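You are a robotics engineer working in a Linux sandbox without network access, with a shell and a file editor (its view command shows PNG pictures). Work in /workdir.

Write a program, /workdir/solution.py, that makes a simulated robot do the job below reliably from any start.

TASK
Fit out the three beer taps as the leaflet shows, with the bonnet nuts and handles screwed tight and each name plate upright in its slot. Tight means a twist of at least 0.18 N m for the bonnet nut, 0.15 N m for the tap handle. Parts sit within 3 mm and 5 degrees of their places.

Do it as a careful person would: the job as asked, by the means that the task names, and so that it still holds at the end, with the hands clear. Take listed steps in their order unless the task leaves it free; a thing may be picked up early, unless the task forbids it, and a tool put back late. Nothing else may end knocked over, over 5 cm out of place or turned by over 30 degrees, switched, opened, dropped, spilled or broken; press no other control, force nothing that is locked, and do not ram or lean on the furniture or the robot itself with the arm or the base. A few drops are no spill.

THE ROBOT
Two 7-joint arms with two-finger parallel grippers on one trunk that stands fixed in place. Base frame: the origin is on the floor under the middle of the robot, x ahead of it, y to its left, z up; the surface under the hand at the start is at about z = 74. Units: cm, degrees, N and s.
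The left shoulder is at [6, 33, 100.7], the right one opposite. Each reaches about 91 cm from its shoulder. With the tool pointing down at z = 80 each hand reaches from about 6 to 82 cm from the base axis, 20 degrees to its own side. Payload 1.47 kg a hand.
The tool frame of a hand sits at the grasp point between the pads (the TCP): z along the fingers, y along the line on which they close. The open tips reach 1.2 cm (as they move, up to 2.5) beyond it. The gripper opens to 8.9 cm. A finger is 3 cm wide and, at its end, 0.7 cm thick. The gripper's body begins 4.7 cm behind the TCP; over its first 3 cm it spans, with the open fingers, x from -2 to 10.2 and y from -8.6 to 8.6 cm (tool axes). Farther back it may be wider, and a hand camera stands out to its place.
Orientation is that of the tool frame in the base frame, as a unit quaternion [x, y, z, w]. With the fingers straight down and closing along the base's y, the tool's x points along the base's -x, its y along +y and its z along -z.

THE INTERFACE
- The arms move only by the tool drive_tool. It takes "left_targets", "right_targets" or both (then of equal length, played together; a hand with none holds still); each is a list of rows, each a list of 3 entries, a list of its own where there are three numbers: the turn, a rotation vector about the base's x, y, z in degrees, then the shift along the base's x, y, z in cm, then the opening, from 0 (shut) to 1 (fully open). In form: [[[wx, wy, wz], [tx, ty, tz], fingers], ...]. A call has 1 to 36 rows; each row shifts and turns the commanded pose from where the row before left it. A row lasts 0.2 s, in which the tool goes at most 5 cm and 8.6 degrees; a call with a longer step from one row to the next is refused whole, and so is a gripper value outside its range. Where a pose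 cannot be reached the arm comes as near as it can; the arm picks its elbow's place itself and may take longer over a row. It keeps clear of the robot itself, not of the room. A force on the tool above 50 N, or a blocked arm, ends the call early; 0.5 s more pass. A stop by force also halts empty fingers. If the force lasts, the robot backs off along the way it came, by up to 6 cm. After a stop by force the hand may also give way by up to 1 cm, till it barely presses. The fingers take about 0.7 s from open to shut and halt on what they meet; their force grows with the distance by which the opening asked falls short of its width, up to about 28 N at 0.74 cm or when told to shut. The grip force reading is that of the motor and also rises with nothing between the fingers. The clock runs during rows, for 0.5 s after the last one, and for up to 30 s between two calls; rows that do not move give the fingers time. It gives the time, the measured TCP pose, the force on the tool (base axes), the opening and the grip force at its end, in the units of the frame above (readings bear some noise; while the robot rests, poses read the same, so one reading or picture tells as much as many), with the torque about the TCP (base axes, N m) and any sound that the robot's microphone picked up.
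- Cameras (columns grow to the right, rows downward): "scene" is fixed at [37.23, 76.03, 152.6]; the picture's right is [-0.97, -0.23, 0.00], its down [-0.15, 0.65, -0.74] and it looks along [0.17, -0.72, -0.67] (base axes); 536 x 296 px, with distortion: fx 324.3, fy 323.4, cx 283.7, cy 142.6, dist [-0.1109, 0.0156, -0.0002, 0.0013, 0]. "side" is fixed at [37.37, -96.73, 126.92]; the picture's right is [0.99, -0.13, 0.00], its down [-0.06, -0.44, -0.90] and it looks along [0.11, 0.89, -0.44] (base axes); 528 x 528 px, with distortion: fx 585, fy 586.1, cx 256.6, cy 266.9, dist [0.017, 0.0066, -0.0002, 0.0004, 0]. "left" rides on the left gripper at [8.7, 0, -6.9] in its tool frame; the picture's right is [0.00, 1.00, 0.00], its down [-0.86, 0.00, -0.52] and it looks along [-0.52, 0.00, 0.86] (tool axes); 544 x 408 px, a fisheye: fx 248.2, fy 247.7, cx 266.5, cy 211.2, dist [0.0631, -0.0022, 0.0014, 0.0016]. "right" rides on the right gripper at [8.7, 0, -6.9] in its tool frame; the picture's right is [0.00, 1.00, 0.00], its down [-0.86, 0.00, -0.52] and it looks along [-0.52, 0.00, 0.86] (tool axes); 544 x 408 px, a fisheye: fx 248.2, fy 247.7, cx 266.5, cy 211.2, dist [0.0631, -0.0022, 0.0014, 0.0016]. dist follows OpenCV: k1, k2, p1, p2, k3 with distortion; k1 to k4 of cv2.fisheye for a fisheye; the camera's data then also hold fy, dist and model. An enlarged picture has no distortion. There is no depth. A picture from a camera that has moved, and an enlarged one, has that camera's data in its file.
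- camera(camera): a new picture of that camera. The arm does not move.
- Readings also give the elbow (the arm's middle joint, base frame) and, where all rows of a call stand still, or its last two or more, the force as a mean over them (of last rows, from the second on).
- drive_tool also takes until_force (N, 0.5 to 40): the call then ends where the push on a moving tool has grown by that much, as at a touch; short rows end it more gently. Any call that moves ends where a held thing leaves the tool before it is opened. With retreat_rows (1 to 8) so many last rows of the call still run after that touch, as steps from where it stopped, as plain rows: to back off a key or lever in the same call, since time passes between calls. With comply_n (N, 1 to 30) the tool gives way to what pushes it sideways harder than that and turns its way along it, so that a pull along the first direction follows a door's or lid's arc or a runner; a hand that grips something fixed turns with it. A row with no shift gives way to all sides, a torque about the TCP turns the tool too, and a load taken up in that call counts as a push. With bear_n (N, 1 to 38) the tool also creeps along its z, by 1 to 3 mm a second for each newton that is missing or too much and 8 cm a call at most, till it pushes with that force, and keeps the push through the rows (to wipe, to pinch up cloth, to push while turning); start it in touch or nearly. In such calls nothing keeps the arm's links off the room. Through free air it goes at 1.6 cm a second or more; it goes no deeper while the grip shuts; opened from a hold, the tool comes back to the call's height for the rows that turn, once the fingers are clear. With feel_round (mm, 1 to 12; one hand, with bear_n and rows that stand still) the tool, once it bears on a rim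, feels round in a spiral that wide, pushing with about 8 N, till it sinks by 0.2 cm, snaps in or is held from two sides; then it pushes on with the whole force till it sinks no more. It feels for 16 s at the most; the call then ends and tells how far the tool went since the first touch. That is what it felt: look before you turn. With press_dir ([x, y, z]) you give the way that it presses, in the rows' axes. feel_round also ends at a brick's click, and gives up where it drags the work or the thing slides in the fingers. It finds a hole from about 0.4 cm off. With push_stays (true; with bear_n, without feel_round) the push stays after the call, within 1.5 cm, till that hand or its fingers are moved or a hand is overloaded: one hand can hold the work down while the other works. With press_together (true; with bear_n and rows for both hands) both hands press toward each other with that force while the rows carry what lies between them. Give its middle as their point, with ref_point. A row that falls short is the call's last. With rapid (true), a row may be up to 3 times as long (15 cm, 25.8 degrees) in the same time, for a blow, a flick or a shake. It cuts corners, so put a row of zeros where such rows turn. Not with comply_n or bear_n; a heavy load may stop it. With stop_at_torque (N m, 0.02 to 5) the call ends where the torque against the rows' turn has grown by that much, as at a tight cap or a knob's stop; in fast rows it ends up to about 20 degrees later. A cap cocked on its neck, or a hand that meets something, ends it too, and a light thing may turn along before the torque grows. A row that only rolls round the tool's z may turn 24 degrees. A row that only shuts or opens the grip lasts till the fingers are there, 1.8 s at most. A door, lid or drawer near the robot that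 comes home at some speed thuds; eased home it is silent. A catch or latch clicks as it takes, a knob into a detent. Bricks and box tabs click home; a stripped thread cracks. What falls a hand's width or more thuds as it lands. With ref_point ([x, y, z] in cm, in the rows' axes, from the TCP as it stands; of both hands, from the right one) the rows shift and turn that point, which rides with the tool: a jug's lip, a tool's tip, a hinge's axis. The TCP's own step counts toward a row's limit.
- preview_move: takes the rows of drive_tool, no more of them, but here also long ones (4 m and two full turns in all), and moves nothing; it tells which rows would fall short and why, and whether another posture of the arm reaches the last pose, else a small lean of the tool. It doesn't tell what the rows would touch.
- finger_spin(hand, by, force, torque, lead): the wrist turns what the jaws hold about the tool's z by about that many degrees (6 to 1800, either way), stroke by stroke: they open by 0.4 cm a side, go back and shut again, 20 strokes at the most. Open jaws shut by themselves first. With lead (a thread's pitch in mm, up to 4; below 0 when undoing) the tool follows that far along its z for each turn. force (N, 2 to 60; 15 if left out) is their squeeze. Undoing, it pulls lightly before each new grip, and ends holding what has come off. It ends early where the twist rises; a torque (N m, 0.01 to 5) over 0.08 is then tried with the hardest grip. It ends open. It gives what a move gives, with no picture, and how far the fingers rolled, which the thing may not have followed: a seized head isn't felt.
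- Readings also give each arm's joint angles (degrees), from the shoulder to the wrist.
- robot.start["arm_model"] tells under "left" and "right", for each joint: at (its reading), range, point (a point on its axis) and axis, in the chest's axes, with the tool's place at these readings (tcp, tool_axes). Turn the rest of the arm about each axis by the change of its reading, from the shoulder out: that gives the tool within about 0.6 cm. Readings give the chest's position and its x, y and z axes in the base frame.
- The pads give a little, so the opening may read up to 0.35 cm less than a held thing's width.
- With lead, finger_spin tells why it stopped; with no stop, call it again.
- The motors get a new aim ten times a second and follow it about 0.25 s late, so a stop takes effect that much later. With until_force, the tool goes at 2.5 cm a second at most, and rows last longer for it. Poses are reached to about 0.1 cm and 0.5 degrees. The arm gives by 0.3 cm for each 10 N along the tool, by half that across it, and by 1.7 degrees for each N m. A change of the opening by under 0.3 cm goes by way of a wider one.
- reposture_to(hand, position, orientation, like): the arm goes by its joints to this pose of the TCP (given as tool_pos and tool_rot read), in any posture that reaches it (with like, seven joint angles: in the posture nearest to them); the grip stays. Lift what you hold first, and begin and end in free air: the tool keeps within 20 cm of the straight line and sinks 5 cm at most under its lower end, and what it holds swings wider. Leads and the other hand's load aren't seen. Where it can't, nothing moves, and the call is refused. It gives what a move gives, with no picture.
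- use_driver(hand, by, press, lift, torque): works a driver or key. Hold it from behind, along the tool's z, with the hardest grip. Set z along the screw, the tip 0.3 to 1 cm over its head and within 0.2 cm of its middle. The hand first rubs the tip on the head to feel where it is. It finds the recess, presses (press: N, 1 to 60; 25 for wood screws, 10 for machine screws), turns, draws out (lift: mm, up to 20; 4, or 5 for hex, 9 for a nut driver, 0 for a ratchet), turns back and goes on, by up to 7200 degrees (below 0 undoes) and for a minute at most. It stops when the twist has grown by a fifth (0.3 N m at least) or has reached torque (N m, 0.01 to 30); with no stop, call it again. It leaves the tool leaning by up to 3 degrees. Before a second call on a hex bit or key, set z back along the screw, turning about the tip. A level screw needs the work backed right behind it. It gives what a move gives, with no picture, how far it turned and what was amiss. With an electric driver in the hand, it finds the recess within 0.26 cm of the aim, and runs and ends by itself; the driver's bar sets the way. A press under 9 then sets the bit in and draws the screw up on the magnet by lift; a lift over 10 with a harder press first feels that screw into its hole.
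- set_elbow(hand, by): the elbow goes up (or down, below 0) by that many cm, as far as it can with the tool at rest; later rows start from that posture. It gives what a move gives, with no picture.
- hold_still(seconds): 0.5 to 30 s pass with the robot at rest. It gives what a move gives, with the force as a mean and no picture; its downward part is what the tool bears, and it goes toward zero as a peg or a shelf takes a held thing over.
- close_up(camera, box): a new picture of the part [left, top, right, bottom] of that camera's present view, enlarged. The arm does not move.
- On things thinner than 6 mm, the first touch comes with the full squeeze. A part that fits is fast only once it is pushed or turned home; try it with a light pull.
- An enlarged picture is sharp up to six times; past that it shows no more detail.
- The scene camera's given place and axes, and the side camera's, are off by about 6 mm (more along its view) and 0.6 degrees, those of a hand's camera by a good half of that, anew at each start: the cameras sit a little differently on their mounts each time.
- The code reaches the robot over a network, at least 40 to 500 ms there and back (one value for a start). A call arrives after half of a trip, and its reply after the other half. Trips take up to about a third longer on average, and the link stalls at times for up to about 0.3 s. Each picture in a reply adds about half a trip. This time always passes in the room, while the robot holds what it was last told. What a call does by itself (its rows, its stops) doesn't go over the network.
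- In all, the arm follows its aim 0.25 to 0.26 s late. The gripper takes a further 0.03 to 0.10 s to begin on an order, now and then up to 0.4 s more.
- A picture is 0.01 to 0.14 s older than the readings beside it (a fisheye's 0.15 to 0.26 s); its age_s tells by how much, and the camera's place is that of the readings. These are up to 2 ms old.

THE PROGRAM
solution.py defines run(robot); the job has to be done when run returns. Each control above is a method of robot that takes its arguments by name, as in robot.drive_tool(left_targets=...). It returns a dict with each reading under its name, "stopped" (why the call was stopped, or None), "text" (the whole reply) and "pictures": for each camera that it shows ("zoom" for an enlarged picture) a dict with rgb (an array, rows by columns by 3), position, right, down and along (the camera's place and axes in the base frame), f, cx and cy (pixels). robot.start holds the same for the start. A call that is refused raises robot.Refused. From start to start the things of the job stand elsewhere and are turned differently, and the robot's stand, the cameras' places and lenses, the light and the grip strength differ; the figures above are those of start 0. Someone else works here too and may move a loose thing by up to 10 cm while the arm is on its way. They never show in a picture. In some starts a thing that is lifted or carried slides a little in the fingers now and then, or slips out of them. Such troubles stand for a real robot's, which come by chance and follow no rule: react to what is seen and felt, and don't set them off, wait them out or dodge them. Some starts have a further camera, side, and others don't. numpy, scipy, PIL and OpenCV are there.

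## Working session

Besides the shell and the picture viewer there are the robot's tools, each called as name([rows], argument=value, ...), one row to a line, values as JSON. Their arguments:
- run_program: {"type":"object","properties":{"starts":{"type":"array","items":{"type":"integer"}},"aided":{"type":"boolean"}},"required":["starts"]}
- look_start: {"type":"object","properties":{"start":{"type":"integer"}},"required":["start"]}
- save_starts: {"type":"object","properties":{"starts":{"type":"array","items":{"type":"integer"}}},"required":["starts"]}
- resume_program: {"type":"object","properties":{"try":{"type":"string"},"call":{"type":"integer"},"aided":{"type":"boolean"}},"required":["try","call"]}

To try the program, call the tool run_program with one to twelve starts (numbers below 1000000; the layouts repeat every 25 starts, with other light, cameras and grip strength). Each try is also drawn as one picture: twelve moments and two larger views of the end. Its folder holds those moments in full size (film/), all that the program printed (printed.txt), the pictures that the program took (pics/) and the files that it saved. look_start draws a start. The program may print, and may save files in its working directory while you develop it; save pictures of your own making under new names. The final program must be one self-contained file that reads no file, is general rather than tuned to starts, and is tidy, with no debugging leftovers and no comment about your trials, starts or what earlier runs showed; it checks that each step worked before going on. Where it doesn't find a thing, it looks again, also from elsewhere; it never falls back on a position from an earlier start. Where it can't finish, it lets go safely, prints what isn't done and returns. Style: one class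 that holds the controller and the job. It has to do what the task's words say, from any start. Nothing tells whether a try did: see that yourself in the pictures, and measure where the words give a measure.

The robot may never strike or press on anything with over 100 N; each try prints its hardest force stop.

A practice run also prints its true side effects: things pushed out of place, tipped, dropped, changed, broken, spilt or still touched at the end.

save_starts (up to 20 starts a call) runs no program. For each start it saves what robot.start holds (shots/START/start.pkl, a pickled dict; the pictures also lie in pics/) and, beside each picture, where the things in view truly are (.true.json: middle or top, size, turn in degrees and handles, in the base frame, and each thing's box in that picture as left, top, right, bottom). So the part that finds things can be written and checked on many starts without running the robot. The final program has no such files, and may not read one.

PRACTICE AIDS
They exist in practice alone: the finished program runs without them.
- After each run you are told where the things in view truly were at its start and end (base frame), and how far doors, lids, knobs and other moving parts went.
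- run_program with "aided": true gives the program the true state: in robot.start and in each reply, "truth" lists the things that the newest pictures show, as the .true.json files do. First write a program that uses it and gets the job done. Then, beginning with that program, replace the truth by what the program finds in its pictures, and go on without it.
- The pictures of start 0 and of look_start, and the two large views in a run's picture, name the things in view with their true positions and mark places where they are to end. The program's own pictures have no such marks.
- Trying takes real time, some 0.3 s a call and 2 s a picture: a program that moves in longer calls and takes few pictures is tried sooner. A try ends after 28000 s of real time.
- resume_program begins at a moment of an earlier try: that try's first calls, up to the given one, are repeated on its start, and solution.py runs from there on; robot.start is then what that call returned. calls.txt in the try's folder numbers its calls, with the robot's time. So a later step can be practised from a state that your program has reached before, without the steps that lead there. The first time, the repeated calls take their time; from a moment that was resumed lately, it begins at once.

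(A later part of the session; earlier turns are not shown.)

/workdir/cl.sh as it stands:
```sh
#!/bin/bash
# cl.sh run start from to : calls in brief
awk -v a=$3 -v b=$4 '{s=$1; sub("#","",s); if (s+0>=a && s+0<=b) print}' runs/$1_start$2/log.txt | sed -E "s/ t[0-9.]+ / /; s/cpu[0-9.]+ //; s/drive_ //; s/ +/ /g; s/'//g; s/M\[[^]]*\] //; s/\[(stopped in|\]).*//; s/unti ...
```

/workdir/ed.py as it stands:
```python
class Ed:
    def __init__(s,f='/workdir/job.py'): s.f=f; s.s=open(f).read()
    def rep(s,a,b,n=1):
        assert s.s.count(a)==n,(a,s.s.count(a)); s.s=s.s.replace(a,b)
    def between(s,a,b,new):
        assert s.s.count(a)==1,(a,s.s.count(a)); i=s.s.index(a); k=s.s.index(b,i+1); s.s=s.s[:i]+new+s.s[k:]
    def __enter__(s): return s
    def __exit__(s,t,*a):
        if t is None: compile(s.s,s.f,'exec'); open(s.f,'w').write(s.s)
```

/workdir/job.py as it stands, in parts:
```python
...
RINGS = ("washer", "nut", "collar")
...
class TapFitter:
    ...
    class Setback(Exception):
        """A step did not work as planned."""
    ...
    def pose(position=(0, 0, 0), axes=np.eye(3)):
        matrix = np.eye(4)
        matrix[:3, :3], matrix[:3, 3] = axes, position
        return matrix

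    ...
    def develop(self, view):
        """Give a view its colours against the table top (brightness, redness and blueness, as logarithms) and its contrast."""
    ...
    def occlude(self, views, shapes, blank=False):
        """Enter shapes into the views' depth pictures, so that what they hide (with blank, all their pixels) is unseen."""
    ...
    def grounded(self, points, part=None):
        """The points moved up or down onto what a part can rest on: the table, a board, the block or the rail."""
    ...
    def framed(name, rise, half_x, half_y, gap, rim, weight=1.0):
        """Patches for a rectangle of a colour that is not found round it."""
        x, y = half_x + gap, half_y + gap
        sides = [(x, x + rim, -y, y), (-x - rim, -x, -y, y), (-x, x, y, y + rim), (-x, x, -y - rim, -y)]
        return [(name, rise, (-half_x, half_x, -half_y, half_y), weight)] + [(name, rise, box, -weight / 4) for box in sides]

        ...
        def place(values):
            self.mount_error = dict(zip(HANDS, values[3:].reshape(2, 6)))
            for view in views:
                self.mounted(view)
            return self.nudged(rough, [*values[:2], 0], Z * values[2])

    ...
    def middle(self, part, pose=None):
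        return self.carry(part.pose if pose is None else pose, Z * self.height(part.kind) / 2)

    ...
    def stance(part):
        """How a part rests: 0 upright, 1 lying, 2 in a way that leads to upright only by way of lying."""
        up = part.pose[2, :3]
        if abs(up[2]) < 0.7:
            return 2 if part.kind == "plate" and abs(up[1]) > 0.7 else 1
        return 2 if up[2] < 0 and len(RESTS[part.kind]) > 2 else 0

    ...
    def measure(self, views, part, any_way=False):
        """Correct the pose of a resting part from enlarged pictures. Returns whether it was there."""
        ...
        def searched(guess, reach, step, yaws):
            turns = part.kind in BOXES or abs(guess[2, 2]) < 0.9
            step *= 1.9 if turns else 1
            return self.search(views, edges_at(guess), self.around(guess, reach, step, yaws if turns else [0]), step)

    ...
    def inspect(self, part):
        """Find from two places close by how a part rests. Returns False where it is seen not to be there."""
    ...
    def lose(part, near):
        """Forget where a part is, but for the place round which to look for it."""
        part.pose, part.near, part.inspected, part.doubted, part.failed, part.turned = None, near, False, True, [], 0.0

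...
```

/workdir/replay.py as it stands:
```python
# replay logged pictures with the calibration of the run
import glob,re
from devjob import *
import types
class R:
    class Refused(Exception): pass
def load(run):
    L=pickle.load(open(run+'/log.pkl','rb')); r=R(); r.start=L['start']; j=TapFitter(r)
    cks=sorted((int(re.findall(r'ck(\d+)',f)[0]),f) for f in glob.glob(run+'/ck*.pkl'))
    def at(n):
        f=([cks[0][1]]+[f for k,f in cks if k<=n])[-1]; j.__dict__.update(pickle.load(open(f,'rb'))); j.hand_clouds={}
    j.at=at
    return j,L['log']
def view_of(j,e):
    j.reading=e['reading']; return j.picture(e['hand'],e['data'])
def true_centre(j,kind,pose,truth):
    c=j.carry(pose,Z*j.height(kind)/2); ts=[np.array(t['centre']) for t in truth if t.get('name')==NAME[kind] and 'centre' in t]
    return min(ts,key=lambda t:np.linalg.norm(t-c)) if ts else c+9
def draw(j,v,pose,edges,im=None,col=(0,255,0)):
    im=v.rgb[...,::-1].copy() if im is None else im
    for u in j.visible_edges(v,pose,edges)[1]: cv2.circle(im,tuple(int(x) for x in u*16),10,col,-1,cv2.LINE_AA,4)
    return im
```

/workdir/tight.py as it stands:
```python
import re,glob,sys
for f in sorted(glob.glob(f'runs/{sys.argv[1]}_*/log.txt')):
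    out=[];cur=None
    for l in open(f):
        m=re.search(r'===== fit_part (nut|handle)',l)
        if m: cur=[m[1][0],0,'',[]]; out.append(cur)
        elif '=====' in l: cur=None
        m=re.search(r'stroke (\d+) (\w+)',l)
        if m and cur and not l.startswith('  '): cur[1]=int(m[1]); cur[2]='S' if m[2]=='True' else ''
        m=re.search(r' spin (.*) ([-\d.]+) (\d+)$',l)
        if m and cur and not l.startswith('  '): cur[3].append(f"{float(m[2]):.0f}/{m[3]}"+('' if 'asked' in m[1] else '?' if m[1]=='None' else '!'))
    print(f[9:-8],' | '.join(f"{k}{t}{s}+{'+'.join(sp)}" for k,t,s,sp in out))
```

```bash
cd /workdir && cat build.py; grep -n "score" job.py | grep "part.score"; cat > e1.py <<'E'
from ed import Ed
with Ed() as e:
    e.rep('''        part.inspected = not views or self.measure(views, part, any_way=True)
        return part.inspected
''','''        part.inspected = not views or self.measure(views, part, any_way=True)
        return part.inspected or self.exchange(views, part) and self.inspect(part)

    def exchange(self, views, part):
        """Nuts and collars look alike from afar. If the views show one of the other kind in a part's place, the least
        certain of that kind gets the place. Returns whether the part is now to be looked for where that one was taken to be."""
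        others = [other for other in self.parts
                  if {other.kind, part.kind} == {"nut", "collar"} and not other.fitted and not other.inspected]
        if not others:
            return False
        other = min(others, key=lambda other: (other.pose is not None, other.certainty))
        before, other.pose = other.pose, self.pose(self.grounded(self.middle(part), part))
        other.inspected = self.measure(views, other, any_way=True)
        if not other.inspected:
            other.pose = before
        elif before is not None:
            part.pose = before
        return other.inspected and before is not None
''')
    e.rep('''                part.score = score
''','''                part.score = score
                part.certainty = score
''')
    e.rep('''pose=None, inspected=False, not_at=[], failed=[],
''','''pose=None, certainty=0.0, inspected=False, not_at=[], failed=[],
''')
    e.rep('''        part.not_at = []
        raise self.Setback("a %s''','''        part.not_at, part.doubted = [], False
        raise self.Setback("a %s''')
    e.rep('''        looks = {"steel": 0.5, "busy": 0.6} if part.kind == "nut" and part.near is not None else {part.colour: 1.0}
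        patches = [patch for name, weight in looks.items()
                   for patch in self.framed(name, 0.7 * height, 0.7 * radius, 0.7 * radius, 0.5 * radius + 0.3, 0.6, weight)]
        return [(patches, [0], np.eye(4))]
''','''        looks = [{part.colour: 1.0}]
        if part.kind == "nut" and "unknown" not in self.fixtures and part.doubted:
            looks = [{"steel": 0.5, "busy": 0.6}, {"black": 0.7}]
        return [([patch for name, weight in look.items()
                  for patch in self.framed(name, 0.7 * height, 0.7 * radius, 0.7 * radius, 0.5 * radius + 0.3, 0.6, weight)], [0], np.eye(4))
                for look in looks]
''')
E
python3 e1.py; grep -n "score" devjob.py world.py t16.py dropjob.py | head
```

```text
# job.py -> final.py without development hooks
import re,sys
s=open('job.py').read()
for name in ('note','seen_at','tested'):
    s,n=re.subn(r'    def %s\(self[^\n]*\n        pass\n\n'%name,'',s); assert n==1,name
s=s.replace('        for view in views:\n            self.seen_at(view, part, pose, edges_at(pose), share)\n','')
s=re.sub(r'(?m)^ +self\.(note|seen_at|tested)\(.*\)\n','',s)
s=re.sub(r'(?m)^ +part\.score = score\n','',s)
assert not re.search(r'self\.(note|seen_at|tested)\b',s)
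compile(s,'final.py','exec'); open('final.py','w').write(s); print(len(s.split('\n')),'lines; longest',max(map(len,s.split('\n'))))
621:                part.score = score
```

```bash
cd /workdir && cat > e1.py <<'E'
from ed import Ed
with Ed() as e:
    e.rep('''                part.score = score
''','')
    e.rep(''' and "unknown" not in self.fixtures and part.doubted:''',''' and part.doubted:''')
    e.rep('''        if part.pose is not None:
            self.lose(part, self.middle(part))
        views = []
''','''        self.lose(part, part.near if part.pose is None else self.middle(part))
        views = []
''')
E
python3 e1.py; cat > t44.py <<'E'
from replay import *
j,L=load('runs/036_start148'); j.at(764)
ns=sorted({e['n'] for e in L if e.get('kind') in('nut','collar') and not e['held']})
for n in ns:
    es=[e for e in L if e.get('n')==n and e.get('kind') in('nut','collar')]
    if len(es)!=2 or 230<n<940: continue
    j.at(764)
    for p in j.parts: p.certainty=0.5; p.inspected=False
    p=[p for p in j.parts if p.kind==es[0]['kind']][0]; p.pose=es[0]['old']
    for o in j.parts:
        if o is not p and o.pose is not None and np.linalg.norm(o.pose[:3,3]-p.pose[:3,3])<2: o.pose=None
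    vs=[j.develop(view_of(j,e)) for e in es]; j.occlude(vs,j.fixtures['taps'])
    sh=[]; j.seen_at=lambda v,part,pose,edges,share: sh.append((part.kind,round(float(share),2)))
    t0=time.time(); r=j.measure(vs,p,True) or j.exchange(vs,p)
    print(n,es[0]['old'][:3,3].round(1),r,sh[::2],[(o.kind,j.middle(o).round(1),j.stance(o)) for o in j.parts if o.inspected],round(time.time()-t0,1))
E
python3 t44.py; sed -n '/def seen_at/,/def tested/p' devjob.py
```

```text
    def seen_at(s,v,part,pose,edges,share):
        im=cv2.resize(v.rgb[...,::-1],None,fx=1,fy=1)
        for u in s.visible_edges(v,pose,edges)[1]: cv2.circle(im,tuple(int(x) for x in u*16),12,(0,255,0),-1,cv2.LINE_AA,4)
        cv2.putText(im,f'{s.n} {part.kind} {share:.2f}',(5,20),0,.6,(0,0,255),2)
        cv2.imwrite(f'ov/{s.n:04d}_{part.kind}.jpg',im)
        held=any(part is p for p in s.load.values()); old=v.tool@part.in_hand if held else part.pose
        s.last_pic.update(kind=part.kind,held=held,old=old,pose=pose,truth=s.truth)
        s.note('seen',part.kind,'held' if held else '',f'{share:.2f}','moved',pose[:3,3]-old[:3,3],s.turn_of(pose@np.linalg.inv(old)),'true',s.true_error(part,pose))
    def checkpoint(s,tag):
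        pickle.dump({k:v for k,v in s.__dict__.items() if k not in('robot','out','views','reading','hand_clouds','last_pic')},open(f'ck{s.n}.pkl','wb'))
        s.note('=====',tag)
    def attempt(s,step,*a,**k):
        if step.__name__ in('fit_part',): s.checkpoint(f'{step.__name__} '+' '.join(str(getattr(x,'kind',x)) for x in a))
        return TapFitter.attempt(s,step,*a,**k)
    def save(s):
        pickle.dump(dict(start=s.robot.start,log=s.views),open('log.pkl','wb'))
def go(robot,resume=None,body=None):
    j=Dev(robot,resume)
    try: body(j) if body else j.work()
    except BaseException as e:
        j.note(traceback.format_exc()); print('ERR',j.n,repr(e)[:200])
    j.save()
```

```bash
cd /workdir && cat > t44.py <<'E'
from replay import *
j,L=load('runs/036_start148'); j.at(764)
for i,e in enumerate(L):
    if e.get('kind') not in('nut','collar') or e['held'] or 230<e['n']<940 or e['n']>1010: continue
    es=[e,L[i-1]]; n=e['n']
    if es[1].get('kind') or es[1]['data']['rgb'].shape[0]!=544: continue
    j.at(764)
    for p in j.parts: p.certainty=0.5; p.inspected=False
    p=[p for p in j.parts if p.kind==es[0]['kind']][0]; p.pose=es[0]['old']
    for o in j.parts:
        if o is not p and o.pose is not None and np.linalg.norm(o.pose[:3,3]-p.pose[:3,3])<2: o.pose=None
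    vs=[j.develop(view_of(j,e)) for e in es]; j.occlude(vs,j.fixtures['taps'])
    sh=[]; j.seen_at=lambda v,part,pose,edges,share: sh.append((part.kind,round(float(share),2)))
    t0=time.time(); r=j.measure(vs,p,True) or j.exchange(vs,p)
    print(n,es[0]['old'][:3,3].round(1),r,sh[::2],[(o.kind,j.middle(o).round(1),j.stance(o)) for o in j.parts if o.inspected],round(time.time()-t0,1))
E
python3 t44.py; sed -n '/def colour_samples/,/def has_colours/p;/def part_edges/,/def edges_of/p' job.py
```

```text
44 [69.4 10.6 74. ] True [('collar', 0.66), ('nut', 0.87)] [('nut', array([69.7, 10.8, 75. ]), 0)] 3.9
58 [69.8 10.7 74. ] True [('collar', 0.64), ('nut', 0.91)] [('nut', array([69.7, 10.8, 75.1]), 0)] 3.9
88 [68.8 10.9 74. ] True [('collar', 0.85), ('nut', 0.9)] [('nut', array([69.7, 10.9, 75. ]), 0)] 5.4
118 [69.7 11.8 74. ] True [('collar', 0.57), ('nut', 0.93)] [('nut', array([69.7, 10.8, 75. ]), 0)] 3.5
124 [69.7  9.7 74. ] True [('collar', 0.55), ('nut', 0.6)] [('nut', array([69.6, 10.6, 75. ]), 2)] 3.2
133 [64.9 -0.8 84. ] False [('collar', 0.33), ('nut', 0.26)] [] 4.5
150 [69.8 11.  74. ] True [('collar', 0.63), ('nut', 0.91)] [('nut', array([69.7, 10.8, 75. ]), 0)] 3.8
180 [69.1 10.3 74. ] True [('collar', 0.64), ('nut', 0.92)] [('nut', array([69.7, 10.8, 75. ]), 0)] 4.3
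210 [68.8 11.2 74. ] True [('collar', 0.82), ('nut', 0.92)] [('nut', array([69.7, 10.8, 75. ]), 0)] 4.1
217 [64.6 -0.8 84. ] False [('collar', 0.36), ('nut', 0.27)] [] 4.4
224 [70.   9.7 74. ] True [('collar', 0.53), ('nut', 0.6)] [('nut', array([69.6, 10.6, 75. ]), 2)] 2.8
956 [36.4 20.2 74. ] True [('nut', 0.29), ('collar', 1.0)] [('collar', array([36.2, 20.2, 74.6]), 0)] 3.6
970 [36.1 20.3 74. ] True [('nut', 0.33), ('collar', 1.0)] [('collar', array([36.1, 20.2, 74.6]), 0)] 3.7
999 [37.  20.2 74. ] True [('nut', 0.31), ('collar', 0.98)] [('collar', array([36.2, 20.2, 74.6]), 0)] 3.9
    def part_edges(self, kind, eye):
        if kind in PROFILES:
            return self.lathe_edges(PROFILES[kind], eye, 0.15)
        if kind == "plate":
            arc = np.radians(np.linspace(0, 90, 5))
            corner = [3, 6] + PLATE_CORNER * (np.c_[np.cos(arc), np.sin(arc)] - 1)
            frame = self.pose(X * -0.25, np.array([Y, Z, X]).T)
            rows = self.prism_edges(np.vstack([[3, 0], corner, corner[::-1] * [-1, 1], [-3, 0]]), 0.5,
                                    self.carry(np.linalg.inv(frame), eye), 0.2)
            return np.c_[self.carry(frame, rows[:, :3]), rows[:, 3:] @ frame[:3, :3].T]
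        rows = [self.prism_edges(self.rectangle(2.7, 17.4), 1.6, eye, 0.5)]
        for y in TAPS.values():
            corners = np.c_[self.rectangle(0.325, 3.075) + [0, y], [1.6] * 4]
            rows += [self.strokes(corners[::2], corners[1::2], 0.5), self.strokes(corners[1::2], corners[2::-2], 0.1)]
        for centre in (DOWEL * [1, side, 0] for side in (1, -1)):
            rows.append(self.lathe_edges([(1, 1.6), (0.45, 1.6), (0.45, 0)], eye - centre, 0.15) + np.r_[centre, 0, 0, 0])
        return np.vstack(rows)

    def edges_of(self, kind, above=-1.0):
    def colour_samples(self, part):
        """Points within a part, in groups, each with the colour that it has there. Bare steel and oak are too changeable."""
        def rings(radius, heights):
            return np.array([self.turn(Z * angle) @ [radius, 0, height] for height in heights for angle in range(0, 360, 20)])

        if part.kind == "plate":
            return [(part.colour, self.grid((-2.6, 1.9), (2.7, 5.1), 0, 0.4).reshape(-1, 3)[:, [2, 0, 1]])]
        if part.kind == "handle":
            return [(part.colour, rings(0.8, range(3, 9))), ("brass", rings(0.75, (0.25, 0.7, 1.2)))]
        return [(part.colour, rings(0.72, (0.15, 0.4, 0.65)))] * (part.kind in ("washer", "collar"))

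    def has_colours(self, view, pose, samples):
```

```bash
cd /workdir && cat > e1.py <<'E'
from ed import Ed
with Ed() as e:
    e.rep('''            found = [searched(guess, 0.8 if part.kind in RINGS else 2.8, 0.1, (-4, 0, 4)) for guess in guesses]
''','''            found = [searched(guess, 0.8 + 0.7 * abs(guess[2, 2]) if part.kind in RINGS else 2.8, 0.1, (-4, 0, 4)) for guess in guesses]
''')
E
python3 e1.py; python3 t44.py | grep -E "^(124|224|133|44) "; for s in 126 130 131 132 139 141 143 144 147 149; do echo "== $s: $(grep -E '^#' runs/036_start$s/log.txt | grep -E 'SETBACK|free|touch|blockers' | sed -E 's/^#([0-9]+) t[0-9.]+/\1/; s/  +/ /g' | cut -c1-70 | tr '\n' '|')"; done; python3 tight.py 036 | cut -c1-200 | tail -15
```

```text
44 [69.4 10.6 74. ] True [('collar', 0.67), ('nut', 0.87)] [('nut', array([69.7, 10.8, 75. ]), 0)] 4.4
124 [69.7  9.7 74. ] True [('collar', 0.56), ('nut', 0.94)] [('nut', array([69.7, 10.8, 75. ]), 0)] 3.4
133 [64.9 -0.8 84. ] False [('collar', 0.32), ('nut', 0.26)] [] 5.6
224 [70.   9.7 74. ] True [('collar', 0.52), ('nut', 0.93)] [('nut', array([69.7, 10.8, 75. ]), 0)] 3.8
== 126: 37 free handle [ 4.79 21.84 1.24]|
== 130: 40 free handle [4.5 9.5 4.75]|78 free handle [-16. 13.5 4.75]|101 free washer [-3.7 3.3 0.39]|108 blockers [('handle', array([-26., 3., 5.]))]|130 free washer [-3.8 3.32 0.39]|138 touch True [ 0.03 -0. -0.13] [-12.56 3.36 0. ] [-1.48 1. 2.43] [ 0|163 free washer [-6.1 -6. 0.39]|177 touch True [-0. 0.05 -0.23] [-10.14 2.72 0. ] [-1.31 -0.54 2.87] [|365 SETBACK the nut was not between the fingers|
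== 131: 
== 132: 51 free handle [-9. 6.5 4.75]|
== 139: 58 free handle [-7. 18.5 4.75]|77 free washer [-10. 2.1 0.39]|91 touch True [ 0.02 -0.04 -0.25] [-7. -0. 0.] [-1.28 1.12 2.69] [ 0.7|135 free plate [ 2.5 -37. 3.6]|
== 141: 38 free collar [ 4.4 -3. 0.54]|51 SETBACK the fingers met something beside the collar|51 free collar [ 4.52 -2.99 0.6 ]|85 free nut [-10. -6.6 1. ]|
== 143: 40 free collar [ 5.3 16.5 0.54]|52 touch True [ 0.05 -0.02 -0.05] [0.65 2.41 0. ] [0.33 0.52 3.34] [-0|63 free rail [-6.5 5. 0.8]|69 blockers [('washer', array([-13., 16., 0.])), ('nut', array([-17., |127 SETBACK the handle slipped out|142 free rail [-6.38 4.67 0.78]|142 blockers [('washer', array([-16., 11., 0.])), ('handle', array([-1|186 free rail [-6.38 4.67 0.78]|215 SETBACK the rail did not come up|237 SETBACK the rail did not come up|626 SETBACK the handle slipped out|
== 144: 38 free collar [ 4.1 -4.2 0.54]|51 touch True [ 0.05 0.04 -0.01] [4.5 7.79 0. ] [ 1.13 -0.2 3. ] [-0.0|74 free collar [ 5.13 -1.9 0.58]|104 SETBACK the collar was not between the fingers|104 free collar [ 6.03 -11.79 0.62]|136 free washer [-7.3 2.4 0.39]|150 touch True [-0. -0.03 -0.3 ] [-9.5 -0. 0. ] [-0.95 1.42 2.69] [ 0.|
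== 147: 54 free collar [-8.5 6.9 0.54]|68 touch True [ 0.17 0.05 -0.26] [-7.73 -2.07 0. ] [-0.86 -1.12 3.03] |77 free washer [-11.2 12. 0.39]|88 touch True [ 0.02 -0.04 -0.27] [-5.2 3. 0. ] [-1.67 0.33 2.69] [ 0.|
== 149: 49 SETBACK the rail slipped out|68 free rail [-16.89 -4.15 0.78]|76 touch False [-0.11 0.04 -0.44] [-4.25 -7.36 0. ] [3.36 6.37 2.88] [|115 free handle [-12.5 -4.5 4.75]|290 SETBACK the nut slipped out|305 free nut [ 9.91 -29.88 1.35]|436 SETBACK the collar slipped out|456 free collar [-8.63 22.22 0.97]|471 free collar [-19.99 6.02 0.93]|492 free collar [-26.01 -8.98 0.93]|514 free collar [-20.01 -5.98 0.93]|533 free collar [-22.99 9.02 0.93]|550 SETBACK the collar is not seen in the fingers|574 free collar [-19.92 6.07 0.9 ]|582 SETBACK the left arm did not arrive|606 free collar [-25.98 8.78 0.91]|621 free collar [-26.01 -8.98 0.93]|809 SETBACK the handle slipped out|
start126 n2093+360/6?+2/2 | n2096+179/4 | n2096+183/3 | h1376+112/4 | h1377+113/3 | h1376+87/4
start130 n2096+87/4 | n2096+88/3 | n2096+87/3 | h1376+88/3 | h1376+87/3 | h1376+87/3
start131 n2096+112/3 | n2096+88/3 | n2096+64/3 | h1376+88/3 | h1376+88/3 | h1376+88/3
start132 n2096+113/3 | n2096+88/3 | n2096+88/3 | h1376+94/3 | h1376+87/3 | h1376+88/3
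start135 n2096+88/3 | n2096+88/4 | n2096+87/3 | h1376+88/3 | h0+ | h1376+88/3
start139 n2096+88/4 | n2096+88/3 | n2097+112/3 | h1377+88/3 | h1376+88/3 | h1376+88/3
start141 n2096+113/3 | n2096+112/3 | n2096+137/3 | h1376+88/3 | h1377+95/3 | h1376+87/3
start143 n2096+88/3 | n2096+71/3 | n2096+88/3 | h1376+64/3 | h1376+88/3 | h1377+87/3
start144 n2097+360/4?+191/5 | n2096+360/4?+238/5 | n2096+360/6?+21/2 | h1376+138/3 | h1377+152/4 | h1376+137/3
start147 n2096+113/3 | n2096+113/3 | n2096+88/3 | h1376+88/3 | h1376+88/3 | h1376+88/3
start148 n0+ | n2094+360/4?+22/2 | n2096+88/4 | h1376+88/3 | h1376+88/3
start149 n2096+88/3 | n2096+87/3 | n2096+88/3 | h1376+88/3 | h1376+87/3 | h1376+88/3
```

```bash
cd /workdir && sed -n '68,73p;/def wrist_room/,/def tested/p' job.py; grep -E '^#' runs/036_start144/log.txt | awk '/fit_part nut red/{f=1} /fit_part nut green/{f=0} f' | grep -E "stroke|spin" | cut -c1-110; ./cl.sh 036 149 456 535 120 | grep -E "^#|uf: 3" | uniq | cut -c1-125
```

```text
# For each thread: the TCP's height over the foot while turning, the pitch, the turns to the seat, and the twist asked.
Thread = namedtuple("Thread", "grip pitch turns tight")
THREADS = {"nut": Thread(2.9, 0.108, 6.1, 0.18), "handle": Thread(8.5, 0.155, 4.1, 0.15)}
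# The squeeze and the twist over and above that, for one try after the other: a weak grip slips before the higher ones.
TIGHTENING = [(15, 0.1), (60, 0.08), (60, 0.05), (60, 0.04), (60, 0.04), (60, 0.03)]

    def wrist_room(self, hand, angles=None):
        """How far the tool can roll back and forth about its z."""
        angles = self.joints(hand) if angles is None else angles
        tool, _, axes = self.forward(hand, angles)
        return np.sort((self.arm[hand].limits[6] * 0.92 - angles[6]) * np.sign(axes[6] @ tool[:3, 2]))

    def screw(self, part, entry):
        """Turn a nut or handle down its thread from the pose of entry, stroke by stroke, and tighten it."""
        kind, thread = KINDS[part.kind], THREADS[part.kind]
        top, stop = entry[:3, 3] + Z * thread.grip, 360 * thread.turns - 100
        hand = self.come_over(top, kind.width + SLACK)
        seated = False
        for _ in range(12):
            self.take_hold(hand, part, top - Z * thread.pitch * min(part.turned / 360, thread.turns))
            if seated or part.turned > stop - 80:
                break
            self.follow(hand, [self.shifted(self.tool(hand), -0.15 * Z)], kind.width - 0.4)
            went, seated = self.roll(hand, min(self.wrist_room(hand)[1], stop - part.turned), stop_at_torque=0.12)
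            part.turned += went
            self.note("stroke", round(part.turned), seated)
        tight = False
        for force, margin in TIGHTENING:
            if not tight:
                reply = self.call("finger_spin", hand=hand, by=360, force=force, torque=thread.tight + margin, lead=10 * thread.pitch)
                self.note("spin", reply["stopped"], reply["fingers rolled"], reply["strokes"])
                self.opening[hand] = max(reply[hand + "_opening"], kind.width + SLACK)
                tight = "torque asked" in (reply["stopped"] or "")
        self.tested(hand, part)
        self.back_away(hand)
        part.pose = self.shifted(entry, -Z * thread.pitch * thread.turns * (1.0 if tight else 0.5))
        self.confirm(part, hand)
        if not tight:
            raise self.Setback("the %s does not get tight" % part.kind)

    def tested(self, hand, part):
#281 t680.5 stroke 319 False
#285 t690.1 stroke 630 False
#289 t698.8 stroke 940 False
#293 t708.1 stroke 1251 False
#297 t717.5 stroke 1561 False
#302 t728.5 stroke 1871 False
#306 t736.4 stroke 2097 False
#310 t763.5 spin None 360.0 4
#311 t808.3 spin the twist at the wrist rose to the torque asked for 191.0 5
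#456 seen collar 0.99 moved [-0.27 0.35 0.97] [ 66.56 70.97 -66.57] true None
#456 free collar [-8.63 22.22 0.97]
#459 seen collar 0.97 moved [ 0.05 -0.03 -0. ] [-0. -0. 0.43] true None
#467 seen collar held 1.00 moved [-0.06 -0.06 -0.05] [ 0.9 -1.54 0.01] true None
 #469 l rows12 {uf: 3} rel[-20.45 5.71 2.73] z[ 0. -0. -1.] op1.89 F[0.7, 0.7, 0.4] j[ 26 25 5 120 -4 34 64] SR 12 : the
#471 free collar [-19.99 6.02 0.93]
#477 seen collar 0.98 moved [-0.89 -0.54 -0.01] [ -0.25 0.45 178.6 ] true None
#479 seen collar 0.97 moved [ 0.07 -0.03 -0. ] [-0. 0. 3.84] true None
#488 seen collar held 0.85 moved [ 0.12 -0.04 0.03] [ 0.57 1. -0.12] true None
 #490 l rows12 {uf: 3} rel[-26.03 -8.91 2.65] z[-0. 0. -1.] op1.85 F[-0.2, 0.7, -0.3] j[ 13 40 39 106 -34 46 -140] SR 12
#492 free collar [-26.01 -8.98 0.93]
#500 seen collar 0.98 moved [ 0.07 0.02 -0.01] [ 0.01 -0.01 -0.52] true None
#504 seen collar 0.97 moved [ 0.01 0.01 -0. ] [-0.01 -0.01 -0.74] true None
#511 seen collar held 0.96 moved [ 0.09 -0.04 0. ] [-0.57 -0.97 0.02] true None
 #512 r rows12 {uf: 3} rel[-20.04 -5.93 2.68] z[-0. 0. -1.] op1.91 F[-0.3, 0.3, 0.5] j[ 23 27 10 117 -8 36 -112] SR 12 :
#514 free collar [-20.01 -5.98 0.93]
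#520 seen collar 0.99 moved [-0.94 0.59 -0.03] [ -0.12 -0.24 -179.93] true None
#522 seen collar 0.99 moved [-0.12 0.05 0. ] [-0.01 -0.01 0.59] true None
#530 seen collar held 0.94 moved [0.12 0.07 0.13] [ 0.26 -0.46 0.04] true None
 #531 r rows13 {uf: 3} rel[-23.08 9.15 2.58] z[ 0. 0. -1.] op1.85 F[-0.1, -0.6, 0.4] j[ 29 40 20 97 -18 46 -152] SR 13 :
#533 free collar [-22.99 9.02 0.93]
```

```bash
cd /workdir && sed -n '/def placings/,/def has_failed/p;/def fetch/,/def adjusted/p;/def put_down/,/def note/p' job.py; ./cl.sh 036 149 533 660 120 | grep -E "^#|uf: 3" | uniq | grep -v "seen collar 0.9" | cut -c1-110; cat t31.py
```

```text
    def placings(self, hand, part, in_hand, target):
        """Tool poses at which the held part sits on the target and the hand has room, the best first."""
        seats = target.poses
        if part.kind in PROFILES and abs(seats[0][2, 2]) < 0.5:
            seats, in_hand = [self.spun(seat, -Z) for seat in seats], self.spun(in_hand, Z)
        poses = [seat @ np.linalg.inv(in_hand) for seat in seats]
        width, shapes = KINDS[part.kind].width, self.obstacles(without=[part])
        rises = [lambda pose, by=by: self.shifted(pose, Z * by * target.rise) for by in (0, 0.5, 1)]
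        lowest = [self.shifted(pose, Z * 0.9 * (self.load[hand] is part and not target.seat)) for pose in poses]
        gaps = np.min([self.gaps(self.hand_cloud(opening), lowest, rises, shapes) for opening in (width, width + SLACK)], axis=0)
        sights = self.clearances(np.linspace(MOUNT, in_hand[:3, 3], 16)[:-4], [rises[-1](pose) for pose in poses], shapes)
        turns = np.sum(np.array(poses)[:, :3, :3] * self.tool(hand)[:3, :3], axis=(1, 2))
        for i in np.argsort(6 * np.maximum(0, 0.8 - gaps) + 5 * (sights < 1.2) - turns):
            wrist = self.backed(poses[i], WRIST_BACK)[2, 3] - WRIST_ASIDE * np.linalg.norm(poses[i][:2, 2])
            if gaps[i] > 0.06 and poses[i][2, 2] < -0.15 and wrist > TABLE + WRIST_ROOM + 2 and all(
                    self.posture(hand, rise(poses[i])) is not None for rise in rises[::2]):
                yield poses[i]

    def can_place(self, hand, part, in_hand, target):
        return next(self.placings(hand, part, in_hand, target), None) is not None

    @staticmethod
    def has_failed(part, hand, pose):
    def fetch(self, part, target):
        """Take a part in a way that lets it be put on the target. Returns the hand, or None where there is no such way."""
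        plan = self.seize(part, lambda: self.transfers(part, target))
        if plan is None:
            return None
        if part.kind == "plate" and part.near is None:
            self.slots.append(part.pose)
        lifted = self.shifted(self.tool(plan.hand), plan.shift)
        if self.creep(plan.hand, lifted, force=12, step=1.0) or not self.holds(plan.hand):
            raise self.Setback("the %s did not come up" % part.kind)
        part.failed, part.not_at = [], []
        return plan.hand

    def seize(self, part, plans):
        """Shut the fingers on a part by the best of the plans, which are made anew if it has moved. Returns that plan, or None."""
        for _ in range(4):
            if part.pose is None:
                self.locate(part)
            plan = self.hover(plans(), KINDS[part.kind].width + SLACK)
            if plan is None:
                return None
            grasp = self.adjusted(plan.hand, part, plan.pose)
            if grasp is not None:
                part.failed.append(plan)
                self.take(plan.hand, part, grasp)
                return plan
        raise self.Setback("the %s could not be reached" % part.kind)

    def hover(self, plans, opening):
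        """Follow the first of the plans to which there is a way, and stop short of the part."""
        plans, again = itertools.tee(plans)
        for choice, count in ((plans, 12), (again, 3)):
            for plan in itertools.islice(choice, count):
                above = self.backed(plan.pose, HOVER)
                self.make_way(plan.hand)
                self.unwind(plan.hand)
                self.opening[plan.hand] = opening
                if (choice is plans or self.reposture(plan.hand, above)) and self.go_to(plan.hand, above, plan.pose):
                    return plan
        return None

    def adjusted(self, hand, part, pose):
    def put_down(self, hand, target):
        """Lower the held part until it touches the table, and let go."""
        part = self.load[hand]
        resting = self.bring(hand, target)
        self.creep(hand, self.shifted(resting, -(0.6 + target.drop) * Z), force=3, step=0.3)
        if not self.holds(hand):
            raise self.Setback("the %s slipped out" % part.kind)
        part.pose = self.shifted(resting, -target.drop * Z) @ part.in_hand
        self.let_go(hand)
        if target.drop:
            self.locate(part)

    def note(self, *words):
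#533 free collar [-22.99 9.02 0.93]
#540 seen collar 1.00 moved [-1.16 -0.21 0.03] [ 0.23 -0.42 179.86] true None
#550 seen collar held 0.38 moved [0.02 0.1 1.6 ] [-1.22 -1.99 0.02] true None
#550 SETBACK the collar is not seen in the fingers
#553 seen collar held 0.40 moved [ 0.22 -0.1 1.76] [-3.3 -5.75 -0.08] true None
#556 seen collar held 0.43 moved [ 0.19 -0.1 1.81] [-2.54 -4.78 0.05] true None
 #558 l rows20 {uf: 3} rel[-20.05 6.11 2.19] z[-0. -0. -1.] op2.17 F[-0.4, 0.4, 1.0] j[ 30 26 0 120 0 34 2] SR
#574 free collar [-19.92 6.07 0.9 ]
#582 SETBACK the left arm did not arrive
#597 seen collar held 0.86 moved [ 0.01 -0.03 -0.15] [-0. 1.31 -0.04] true None
 #598 l rows12 {uf: 3} rel[-27.48 9.06 2.72] z[ 0.82 -0. -0.57] op1.86 F[0.1, -1.1, 0.7] j[ -19 30 62 153 -128
#606 free collar [-25.98 8.78 0.91]
#618 seen collar held 0.87 moved [ 0.1 0. -0.01] [ 0.27 0.46 -0.06] true None
 #619 l rows12 {uf: 3} rel[-25.98 -8.89 2.69] z[ 0. -0. -1.] op1.87 F[0.2, -0.5, -0.5] j[ 33 33 15 108 -13 40 
#621 free collar [-26.01 -8.98 0.93]
#634 seen collar 1.00 moved [ 0.08 -0. -0. ] [-0. -0. -3.1] true None
#641 seen collar held 0.93 moved [-0. -0.02 -0.05] [ 0.67 0.84 -0. ] true None
 #643 r rows17 {uf: 3} rel[-24.63 -11.06 2.92] z[ 0.5 -0.29 -0.81] op1.88 F[0.4, -0.3, 1.2] j[ 156 -42 -111 13
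from t16 import *
class S2(S):
    def put_down(s,hand,target):
        p=s.load[hand]; h=s.tool(hand); Sim.put_down(s,hand,target); s.note('down',hand[0],'st',s.stance(p),rel(s,p),'drop',target.drop)
    def take(s,hand,part,grasp):
        s.note('take',hand[0],'lean %.0f'%np.degrees(np.arccos(-grasp[2,2]))); S.take(s,hand,part,grasp)
    def put_on(s,hand,target):
        S.put_on(s,hand,target); s.note('on','lean %.0f'%np.degrees(np.arccos(-s.tool(hand)[2,2])))
import os
BOX=eval(os.environ.get('BOX','-28,12,-35,20')); LAY=eval(os.environ.get('LAY','0,7,10,14,2,1,19,13'))
def case(n,kind,rest,seed):
    rng=np.random.default_rng(seed); j=world(n,S2); j.survey(); t0=time.time()
    steps=j.steps(); k=[i for i,s in enumerate(steps) if s[0]==kind][rng.integers(3)]
    for kd,tap in steps[:k]:
        p=j.choose_part(kd,tap); 
        if kd=='plate': j.slots.append(p.pose)
        p.pose=j.seat(kd,tap).poses[0]; p.fitted=True
    tap=steps[k][1]; p=j.choose_part(kind,tap)
    if kind=='plate': j.slots.append(p.pose)
    while True:
        at=j.carry(j.block,[rng.uniform(*BOX[:2]),rng.uniform(*BOX[2:]),0]); p.pose=None; p.near=at
        pose=j.stood(p,j.turn(Z*rng.uniform(0,360))@j.turn(RESTS[kind][rest]),j.grounded(at,p))
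        if j.distances(j.part_cloud(kind,pose)+Z*.05,j.obstacles()).min()>0: break
    p.pose=pose; r0=(j.middle(p)-j.block[:3,3]).round(); c0=j.robot.clock
    tr=j.attempt(j.fit_part,p,tap,tries=2)
    print('OK  ' if not tr else 'FAIL',n,kind,rest,seed,r0,pose[:2,2].round(1),f'{time.time()-t0:.0f}s sim {j.robot.clock-c0:.0f}',' | '.join(j.notes).replace('array','').replace('withdraw False','').replace('SETBACK there is no way to take the','NOWAY')[:260],flush=True); return j
if __name__=='__main__':
    kind,rest=sys.argv[1],int(sys.argv[2])
    for seed in range(int(sys.argv[3]),int(sys.argv[4])): case(LAY[seed%len(LAY)],kind,rest,seed)
```

```bash
cd /workdir && cat > e1.py <<'E'
from ed import Ed
with Ed() as e:
    e.rep('''                     for yaw in range(0, 360, 12 if part.kind == "plate" or 0 < rest[1] < 180 else 360)]
''','''                     for yaw in range(0, 360, 12 if part.kind == "plate" or 0 < rest[1] < 180 else 360)]
            if part.kind in ("washer", "collar"):
                # Both ends are alike, so the one toward the robot is taken for the top.
                turns = [axes for axes in turns if axes[0, 2] < 0.01]
''')
E
python3 e1.py; ./cl.sh 036 143 210 242 135 | grep -v "rows[0-9]* rel.*op6" | cut -c1-135 | uniq; ./cl.sh 036 141 46 53 135; ./cl.sh 036 149 579 583 200
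```

```text
 #210 r rows8 {uf: 6} rel[-18.19 6.49 2.77] z[ 0. 0. -1.] op6.57 F[0.0, -0.8, 0.8] j[ 12 34 24 109 -20 41 136] 
 #211 r rows1 {uf: 6} rel[-18.16 6.5 2.48] z[-0. -0. -1.] op6.57 F[-0.2, -0.5, 0.6] j[ 12 34 24 109 -20 41 136] 
 #212 r rows1 {uf: 6} rel[-17.97 6.48 2.41] z[-0.01 0. -1. ] op6.57 F[-0.6, 0.7, 0.8] j[ 12 34 24 108 -20 41 135] 
 #213 r rows1 {uf: 6} rel[-18.25 6.5 2.37] z[ 0. -0. -1.] op6.57 F[-0.6, -0.5, -0.6] j[ 12 34 24 109 -20 41 136] 
 #214 r rows1 rel[-18.2 6.46 2.39] z[ 0. 0. -1.] op5.39 F[-1.3, -0.8, 1.2] j[ 12 34 24 110 -20 40 136] 
 #215 r rows4 {uf: 12} rel[-18.27 6.45 6.49] z[ 0. -0. -1.] op0.0 F[-0.3, -0.5, -0.1] j[ 10 30 27 109 -18 46 134] SR 4 : the held thing
#215 SETBACK the rail did not come up
 #216 r rows4 rel[-18.37 6.45 11.47] z[ 0. -0. -1.] op0.0 F[-0.3, -0.7, 0.7] j[ 8 24 28 108 -14 52 132] 
 #217 r rows7 rel[-28.95 20.3 21.68] z[ 0.26 -0.52 -0.81] op0.0 F[0.7, 0.4, -0.1] j[ 49 39 24 69 -40 101 158] 
 #219 r rows6 rel[-30.39 5.42 23.54] z[ 0.32 -0.17 -0.93] op0.0 F[-1.0, 0.4, -0.1] j[ 27 -9 23 127 -21 58 141] 
 #221 r rows6 rel[-16.39 5.67 27.51] z[-0.03 -0.19 -0.98] op0.0 F[-0.1, 0.1, 0.0] j[ 23 24 17 77 -14 88 122] 
 #223 r rows8 rel[-20.18 18.3 26.26] z[ 0.22 -0.38 -0.9 ] op0.0 F[0.7, -0.2, 0.1] j[ 41 39 24 59 -37 98 97] 
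 #225 r rows6 rel[-27.61 15.81 14.18] z[ 0.53 -0.38 -0.75] op0.0 F[-0.1, -0.7, -0.1] j[ 45 25 21 106 -53 71 134] 
 #228 r rows7 rel[-20.59 7.78 18.07] z[ 0.11 0.07 -0.99] op0.0 F[0.2, 0.0, -1.2] j[ 14 11 24 114 -7 48 81] 
#230 seen rail 1.00 moved [ 0.17 -0.03 -0.02] [0.01 0.76 1.69] true None
#232 seen rail 1.00 moved [ 0.03 0.03 -0.01] [ 0.06 -0.01 0.1 ] true None
 #233 r rows6 {uf: 6} rel[-18.72 6.54 6.9 ] z[-0.02 -0. -1. ] op6.52 F[0.5, -0.3, -0.7] j[ 20 27 16 109 -9 46 128] 
 #234 r rows8 {uf: 6} rel[-18.57 6.46 2.95] z[-0.01 -0. -1. ] op6.52 F[0.2, -0.2, 0.6] j[ 21 32 14 110 -11 41 130] 
 #235 r rows1 {uf: 6} rel[-18.63 6.4 2.39] z[-0.01 -0. -1. ] op6.52 F[-0.4, 1.2, -0.6] j[ 21 32 14 110 -11 40 130] 
 #236 r rows1 rel[-18.64 6.41 2.38] z[-0.01 -0. -1. ] op5.41 F[-0.3, 0.2, 0.2] j[ 21 32 14 110 -11 40 130] 
 #237 r rows4 {uf: 12} rel[-18.6 6.29 5.41] z[-0.01 0. -1. ] op0.0 F[-0.6, -0.5, -0.6] j[ 20 28 15 110 -10 43 129] SR 4 : the held thin
#237 SETBACK the rail did not come up
 #238 r rows4 rel[-18.65 6.34 10.47] z[-0.01 0. -1. ] op0.0 F[0.2, 0.4, 0.5] j[ 20 23 16 109 -7 50 127] 
 #239 r rows7 rel[-30.38 18.33 21.61] z[ 0.26 -0.53 -0.81] op0.0 F[-0.1, -0.7, -0.6] j[ 54 32 15 78 -34 96 158] 
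 #241 r rows6 rel[-31.2 4.16 23.53] z[ 0.33 -0.17 -0.93] op0.0 F[-0.2, 0.4, 0.0] j[ 39 -11 11 130 -22 58 142] 
 #46 r rows36 rel[ 5.33 -2.84 16.7 ] z[ 0. 0.01 -1. ] op2.95 F[0.4, -0.6, 0.1] j[ 7 49 38 63 -28 76 -139] 
 #47 r rows4 rel[ 5.3 -2.94 9.99] z[ 0. -0. -1.] op2.95 F[0.0, 0.5, -0.2] j[ 6 52 36 69 -30 68 -138] 
#48 seen collar 0.00 moved [-1.3 -1.3 0. ] [0. 0. 0.] true None
 #49 r rows6 {uf: 6} rel[ 5.44 -2.88 7.25] z[ 0. -0. -1.] op2.95 F[-0.2, -1.1, -0.6] j[ 6 54 35 69 -31 65 -137] 
 #50 r rows8 {uf: 6} rel[ 5.4 -2.98 5.35] z[-0. 0. -1.] op2.95 F[-1.4, -0.6, 1.0] j[ 6 57 36 70 -33 64 -136] SR 6 : the force on the to
 #51 r rows9 {uf: 15} rel[ 5.41 -2.92 9.87] z[-0. 0. -1.] op2.95 F[-0.2, -0.3, 0.4] j[ 5 53 38 68 -31 69 -138] 
#51 SETBACK the fingers met something beside the collar
#51 free collar [ 4.52 -2.99 0.6 ]
 #52 r rows15 rel[ 8.77 -14.85 11.56] z[-0.28 0.72 -0.64] op2.95 F[-0.1, 0.4, -0.5] j[ -21 69 49 57 4 80 -140] 
 #579 l rows2 {uf: 6} rel[-21.31 6.91 2.81] z[ 0.73 -0.37 -0.57] op2.95 F[0.3, 0.0, -0.6] j[-98 -58 129 149 -9 -66 49] 
 #580 l rows1 rel[-21.3 6.91 2.82] z[ 0.73 -0.38 -0.57] op1.88 F[0.3, -0.1, -0.2] j[-99 -58 129 149 -10 -66 49] 
 #581 l rows4 {uf: 12} rel[-21.29 6.93 6.83] z[ 0.73 -0.38 -0.57] op1.88 F[-0.5, 0.0, 0.4] j[-95 -50 122 153 -16 -62 48] 
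 #582 l rows23 rel[-21.44 9.42 15.79] z[-0.22 -0.37 -0.9 ] op1.88 F[-0.9, 0.0, -0.8] j[-129 -58 113 83 -110 -95 175] [left hand out of reach, approached as far as the arm can: row 15 (row 15: joint 6,
#582 SETBACK the left arm did not arrive
 #583 l rows4 {uf: 12} rel[-21.58 9.5 16.68] z[-0.22 -0.37 -0.9 ] op1.88 F[-0.4, 0.1, -0.2] j[-129 -58 112 83 -110 -96 176] [left hand out of reach, approached as far as the arm can: row 2 (row 2: joi
```

```bash
cd /workdir && (timeout 300 python3 t31.py collar 1 0 3 2>&1 | cut -c1-200) & (cd /workdir; BOX='-5,10,15,35' timeout 300 python3 t31.py handle 1 0 6 2>&1 | cut -c1-200); wait; cd /workdir; cp job.py job_v9.py
```

```text
OK   0 handle 1 0 [-1. 16. 13.] [1.  0.1] 3s sim 75 free handle [-0.95 15.82 12.99] | R | take l lean 0 | down l st 1 [-23.   0.] drop 0.0 | take r lean 45 | on lean 42
OK   7 handle 1 1 [ 1. 26.  2.] [1.  0.2] 3s sim 74 free handle [ 1.14 25.99  2.29] | R | take l lean 0 | down l st 1 [-14.  21.] drop 0.0 | take r lean 45 | on lean 41
OK   10 handle 1 2 [ 5. 23.  1.] [-0.7 -0.7] 3s sim 81 free handle [ 5.04 23.46  1.39] | take l lean 17 | down l st 1 [-23.   6.] drop 0.0 | take r lean 45 | on lean 41
OK   14 handle 1 3 [ 1. 25.  2.] [-0.9  0.4] 1s sim 28 take l lean 45 | on lean 41
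OK   2 handle 1 4 [ 9. 25.  1.] [-0.9  0.4] 1s sim 28 take l lean 45 | on lean 42
OK   1 handle 1 5 [ 7. 25.  1.] [-0.2  1. ] 13s sim 97 free handle [ 7.12 25.31  1.39] | R | drag True -> [ 7.1 16.3] | take l lean 46 | on lean 41
FAIL 0 collar 1 0 [-17. -33.   1.] [1.  0.1] 47s sim 427 free collar [-17.21 -32.75   0.93] | R | take r lean 0 | down r st 1 [-20.  -3.] drop 0.0 | free collar [-20.    -3.     0.93] | take r lean 55
FAIL 7 collar 1 1 [ 10. -27.   1.] [ 0.9 -0.3] 34s sim 410 free collar [ 10.02 -27.07   0.93] | take r lean 0 | down r st 1 [-14. -18.] drop 0.0 | free collar [-14.   -18.     0.93] | R | take l lean 
FAIL 10 collar 1 2 [-16.  10.   1.] [0.8 0.5] 31s sim 363 free collar [-16.06   9.78   0.93] | take l lean 0 | down l st 1 [-23.   9.] drop 0.0 | free collar [-23.     9.     0.93] | R | take l lean 5
```

```bash
cd /workdir && sed -i 's/\[:260\]/[:int(os.environ.get("W",260))]/' t31.py; W=900 timeout 300 python3 t31.py collar 1 2 3; sed -n '/^class Sim/,$p' world.py; sed -n '/def bring/,/def put_on/p' job.py
```

```text
FAIL 10 collar 1 2 [-16.  10.   1.] [0.8 0.5] 31s sim 363 free collar [-16.06   9.78   0.93] | take l lean 0 | down l st 1 [-23.   9.] drop 0.0 | free collar [-23.     9.     0.93] | R | take l lean 55 | down l st 0 [-26.   6.] drop 1.3 | free collar [-26.     6.     0.54] | take r lean 0 | down r st 0 [-26.   0.] drop 0.0 | free collar [-26.     0.     0.54] | take r lean 0 | down r st 0 [-26.   6.] drop 0.0 | free collar [-26.     6.     0.54] | take r lean 0 | down r st 0 [-26.   0.] drop 0.0 | free collar [-26.     0.     0.54] | take r lean 0 | down r st 0 [-26.   6.] drop 0.0 | SETBACK the collar could not be brought to its seat | free collar [-26.     6.     0.54] | take r lean 0 | down r st 0 [-26.   0.] drop 0.0 | free collar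 [-26.     0.     0.54] | take r lean 0 | down r st 0 [-26.   6.] drop 0.0 | free collar [-26.     6.     0.54] | take r lean 0 | down r st 0 [-26.   0.] drop 0.0 | free collar [-26.     0.     0.54] | take r lean 
class Sim(TapFitter):
    def measure(s,views,part,any_way=False): return True
    def portrait(s,hand,part): return SimpleNamespace(eye=s.carry(s.tool(hand),MOUNT))
    def search_views(s,near): s.note('LOOK_FOR'); return []
    def creep(s,hand,goal,force=6,step=.5): return TapFitter.creep(s,hand,s.shifted(goal,Z*.65*(force==2.5)),force,step)
    def measure_held(s,*a,**k): return 0
    def confirm(s,part,hand=None): part.fitted=True
    def note(s,*w):
        if w[0]=='SETBACK':
            if not isinstance(w[2],s.Setback): traceback.print_exc()
            w=w[:2]
        s.notes.append(' '.join(map(str,w)))
def world(n,cls=Sim):
    r=Fake(); j=cls(r); r.j=j; j.notes=[]; j.reading=r.reply(); parts,fx=copy.deepcopy(P[n])
    tr=TR[str(n)]; errs=[]
    for p,q in zip(j.parts,parts):
        c=centre(j,q); t=min((t for t in tr if t['name']==NAME[q.kind]),key=lambda t:np.linalg.norm(np.array(t['centre'])-c))
        p.pose=j.shifted(q.pose,np.array(t['centre'])-c)
        if q.kind in('rail','plate'): p.pose[:3,:3]=j.turn(Z*((t['yaw']+180)%180-90))
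    j.block=j.pose([*(nominal(n)[:2]-[.1,0]),74])
    j.fixtures={'taps':j.placed(j.block,j.tap_shapes()),'leaflet':fx['leaflet'],'boards':[fx['boards'][0],j.box([*fx['boards'][1].pose[:2,3],74.3],RACK)],
      'pegs':j.placed(j.shifted(fx['boards'][0].pose,-.45*Z),[j.rod(PEG*i*[1,1,0],PEG*[i,i,1],.9) for i in(-1,0,1)]),
      'rack':[x for p in j.parts if p.kind=='plate' for x in j.placed(p.pose,[j.box(Z*.7,[.8,3.6,.7])])]}
    return j
def rel(j,p): return (j.middle(p)-j.block[:3,3])[:2].round(1)
    def bring(self, hand, target, aside=0 * Z):
        """Carry the held part over the target and line it up. Returns the tool's pose with the part seated."""
        part = self.load[hand]
        for tolerance in (0.35, 0.35, 0.8, 0.8):
            poses = (self.shifted(pose, Z * target.rise) for pose in self.placings(hand, part, part.in_hand, target))
            above = self.travel_to_any(hand, poses, down=target.rise) @ part.in_hand
            if self.measure_held(hand) < tolerance:
                break
        else:
            raise self.Setback("the %s does not stay put in the fingers" % part.kind)
        pose = self.tool(hand) @ part.in_hand
        if part.kind in PROFILES:
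            above[:3, :3] = self.turn(self.swing(pose[:3, 2], above[:3, 2])) @ pose[:3, :3]
        above = above @ np.linalg.inv(part.in_hand)
        self.settle(hand, self.shifted(above, aside))
        return self.shifted(above, -Z * target.rise)

    def put_on(self, hand, target):
```

```bash
cd /workdir && sed -i "s/p.pose=j.seat(kd,tap).poses\[0\]; p.fitted=True/p.pose=j.shifted(j.seat(kd,tap).poses[0],-Z*.65*(kd in THREADS)); p.fitted=True/" t31.py; (W=400 timeout 300 python3 t31.py collar 1 0 3) & (W=400 timeout 300 python3 t31.py washer 1 3 6); wait
```

```text
OK   0 collar 1 0 [-17. -33.   1.] [1.  0.1] 8s sim 102 free collar [-17.21 -32.75   0.93] | R | take r lean 0 | down r st 1 [-20.  -3.] drop 0.0 | free collar [-20.    -3.     0.93] | take r lean 55 | down r st 0 [-23.  -0.] drop 1.3 | take r lean 0 | on lean 0
OK   7 collar 1 1 [ 10. -27.   1.] [ 0.9 -0.3] 6s sim 133 free collar [ 10.02 -27.07   0.93] | take r lean 0 | down r st 1 [-14. -18.] drop 0.0 | free collar [-14.   -18.     0.93] | R | take l lean 55 | down l st 0 [-20.  -9.] drop 1.3 | R | take r lean 0 | on lean 0
OK   10 collar 1 2 [-16.  10.   1.] [0.8 0.5] 9s sim 112 free collar [-16.06   9.78   0.93] | take l lean 0 | down l st 1 [-26.   6.] drop 0.0 | free collar [-26.     6.     0.93] | take l lean 55 | down l st 0 [-23.   9.] drop 1.3 | R | take r lean 0 | on lean 0
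FAIL 14 washer 1 3 [-19.   9.   1.] [-0.9 -0.5] 41s sim 289 free washer [-18.53   9.07   0.8 ] | take l lean 0 | down l st 1 [-26. -15.] drop 0.0 | free washer [-26.  -15.    0.8] | take l lean 0 | down l st 1 [-23. -18.] drop 0.0 | free washer [-23.  -18.    0.8] | take l lean 0 | down l st 1 [-26. -15.] drop 0.0 | free washer [-26.  -15.    0.8] | take l lean 0 | down l st 1 [-23. -18.] drop 0.0 | free washer [-23.  -18.    0.8] | take l lean 0 | down l 
FAIL 2 washer 1 4 [-8. 19.  1.] [0.9 0.5] 39s sim 340 free washer [-7.55 18.69  0.8 ] | take l lean 15 | down l st 1 [-20.  -9.] drop 0.0 | free washer [-20.   -9.    0.8] | R | take l lean 0 | down l st 1 [-17. -15.] drop 0.0 | free washer [-17.  -15.    0.8] | R | take r lean 0 | down r st 1 [-20. -12.] drop 0.0 | free washer [-20.  -12.    0.8] | take r lean 0 | down r st 1 [-17. -15.] drop 0.0 | free washer [-17.  -15.    0.8] | take r lean 0 | d
FAIL 1 washer 1 5 [ 4. -7.  1.] [-0.2  1. ] 6s sim 8 free washer [ 4.32 -6.66  0.8 ] | drag False -> [ 4.3 -6.7] |  -> [ 4.3 -6.7] | NOWAY washer | LOOK_FOR | LOOK_FOR | LOOK_FOR | SETBACK a washer is not to be found | LOOK_FOR | LOOK_FOR | LOOK_FOR | SETBACK a washer is not to be found | LOOK_FOR | LOOK_FOR | LOOK_FOR | SETBACK a washer is not to be found
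```

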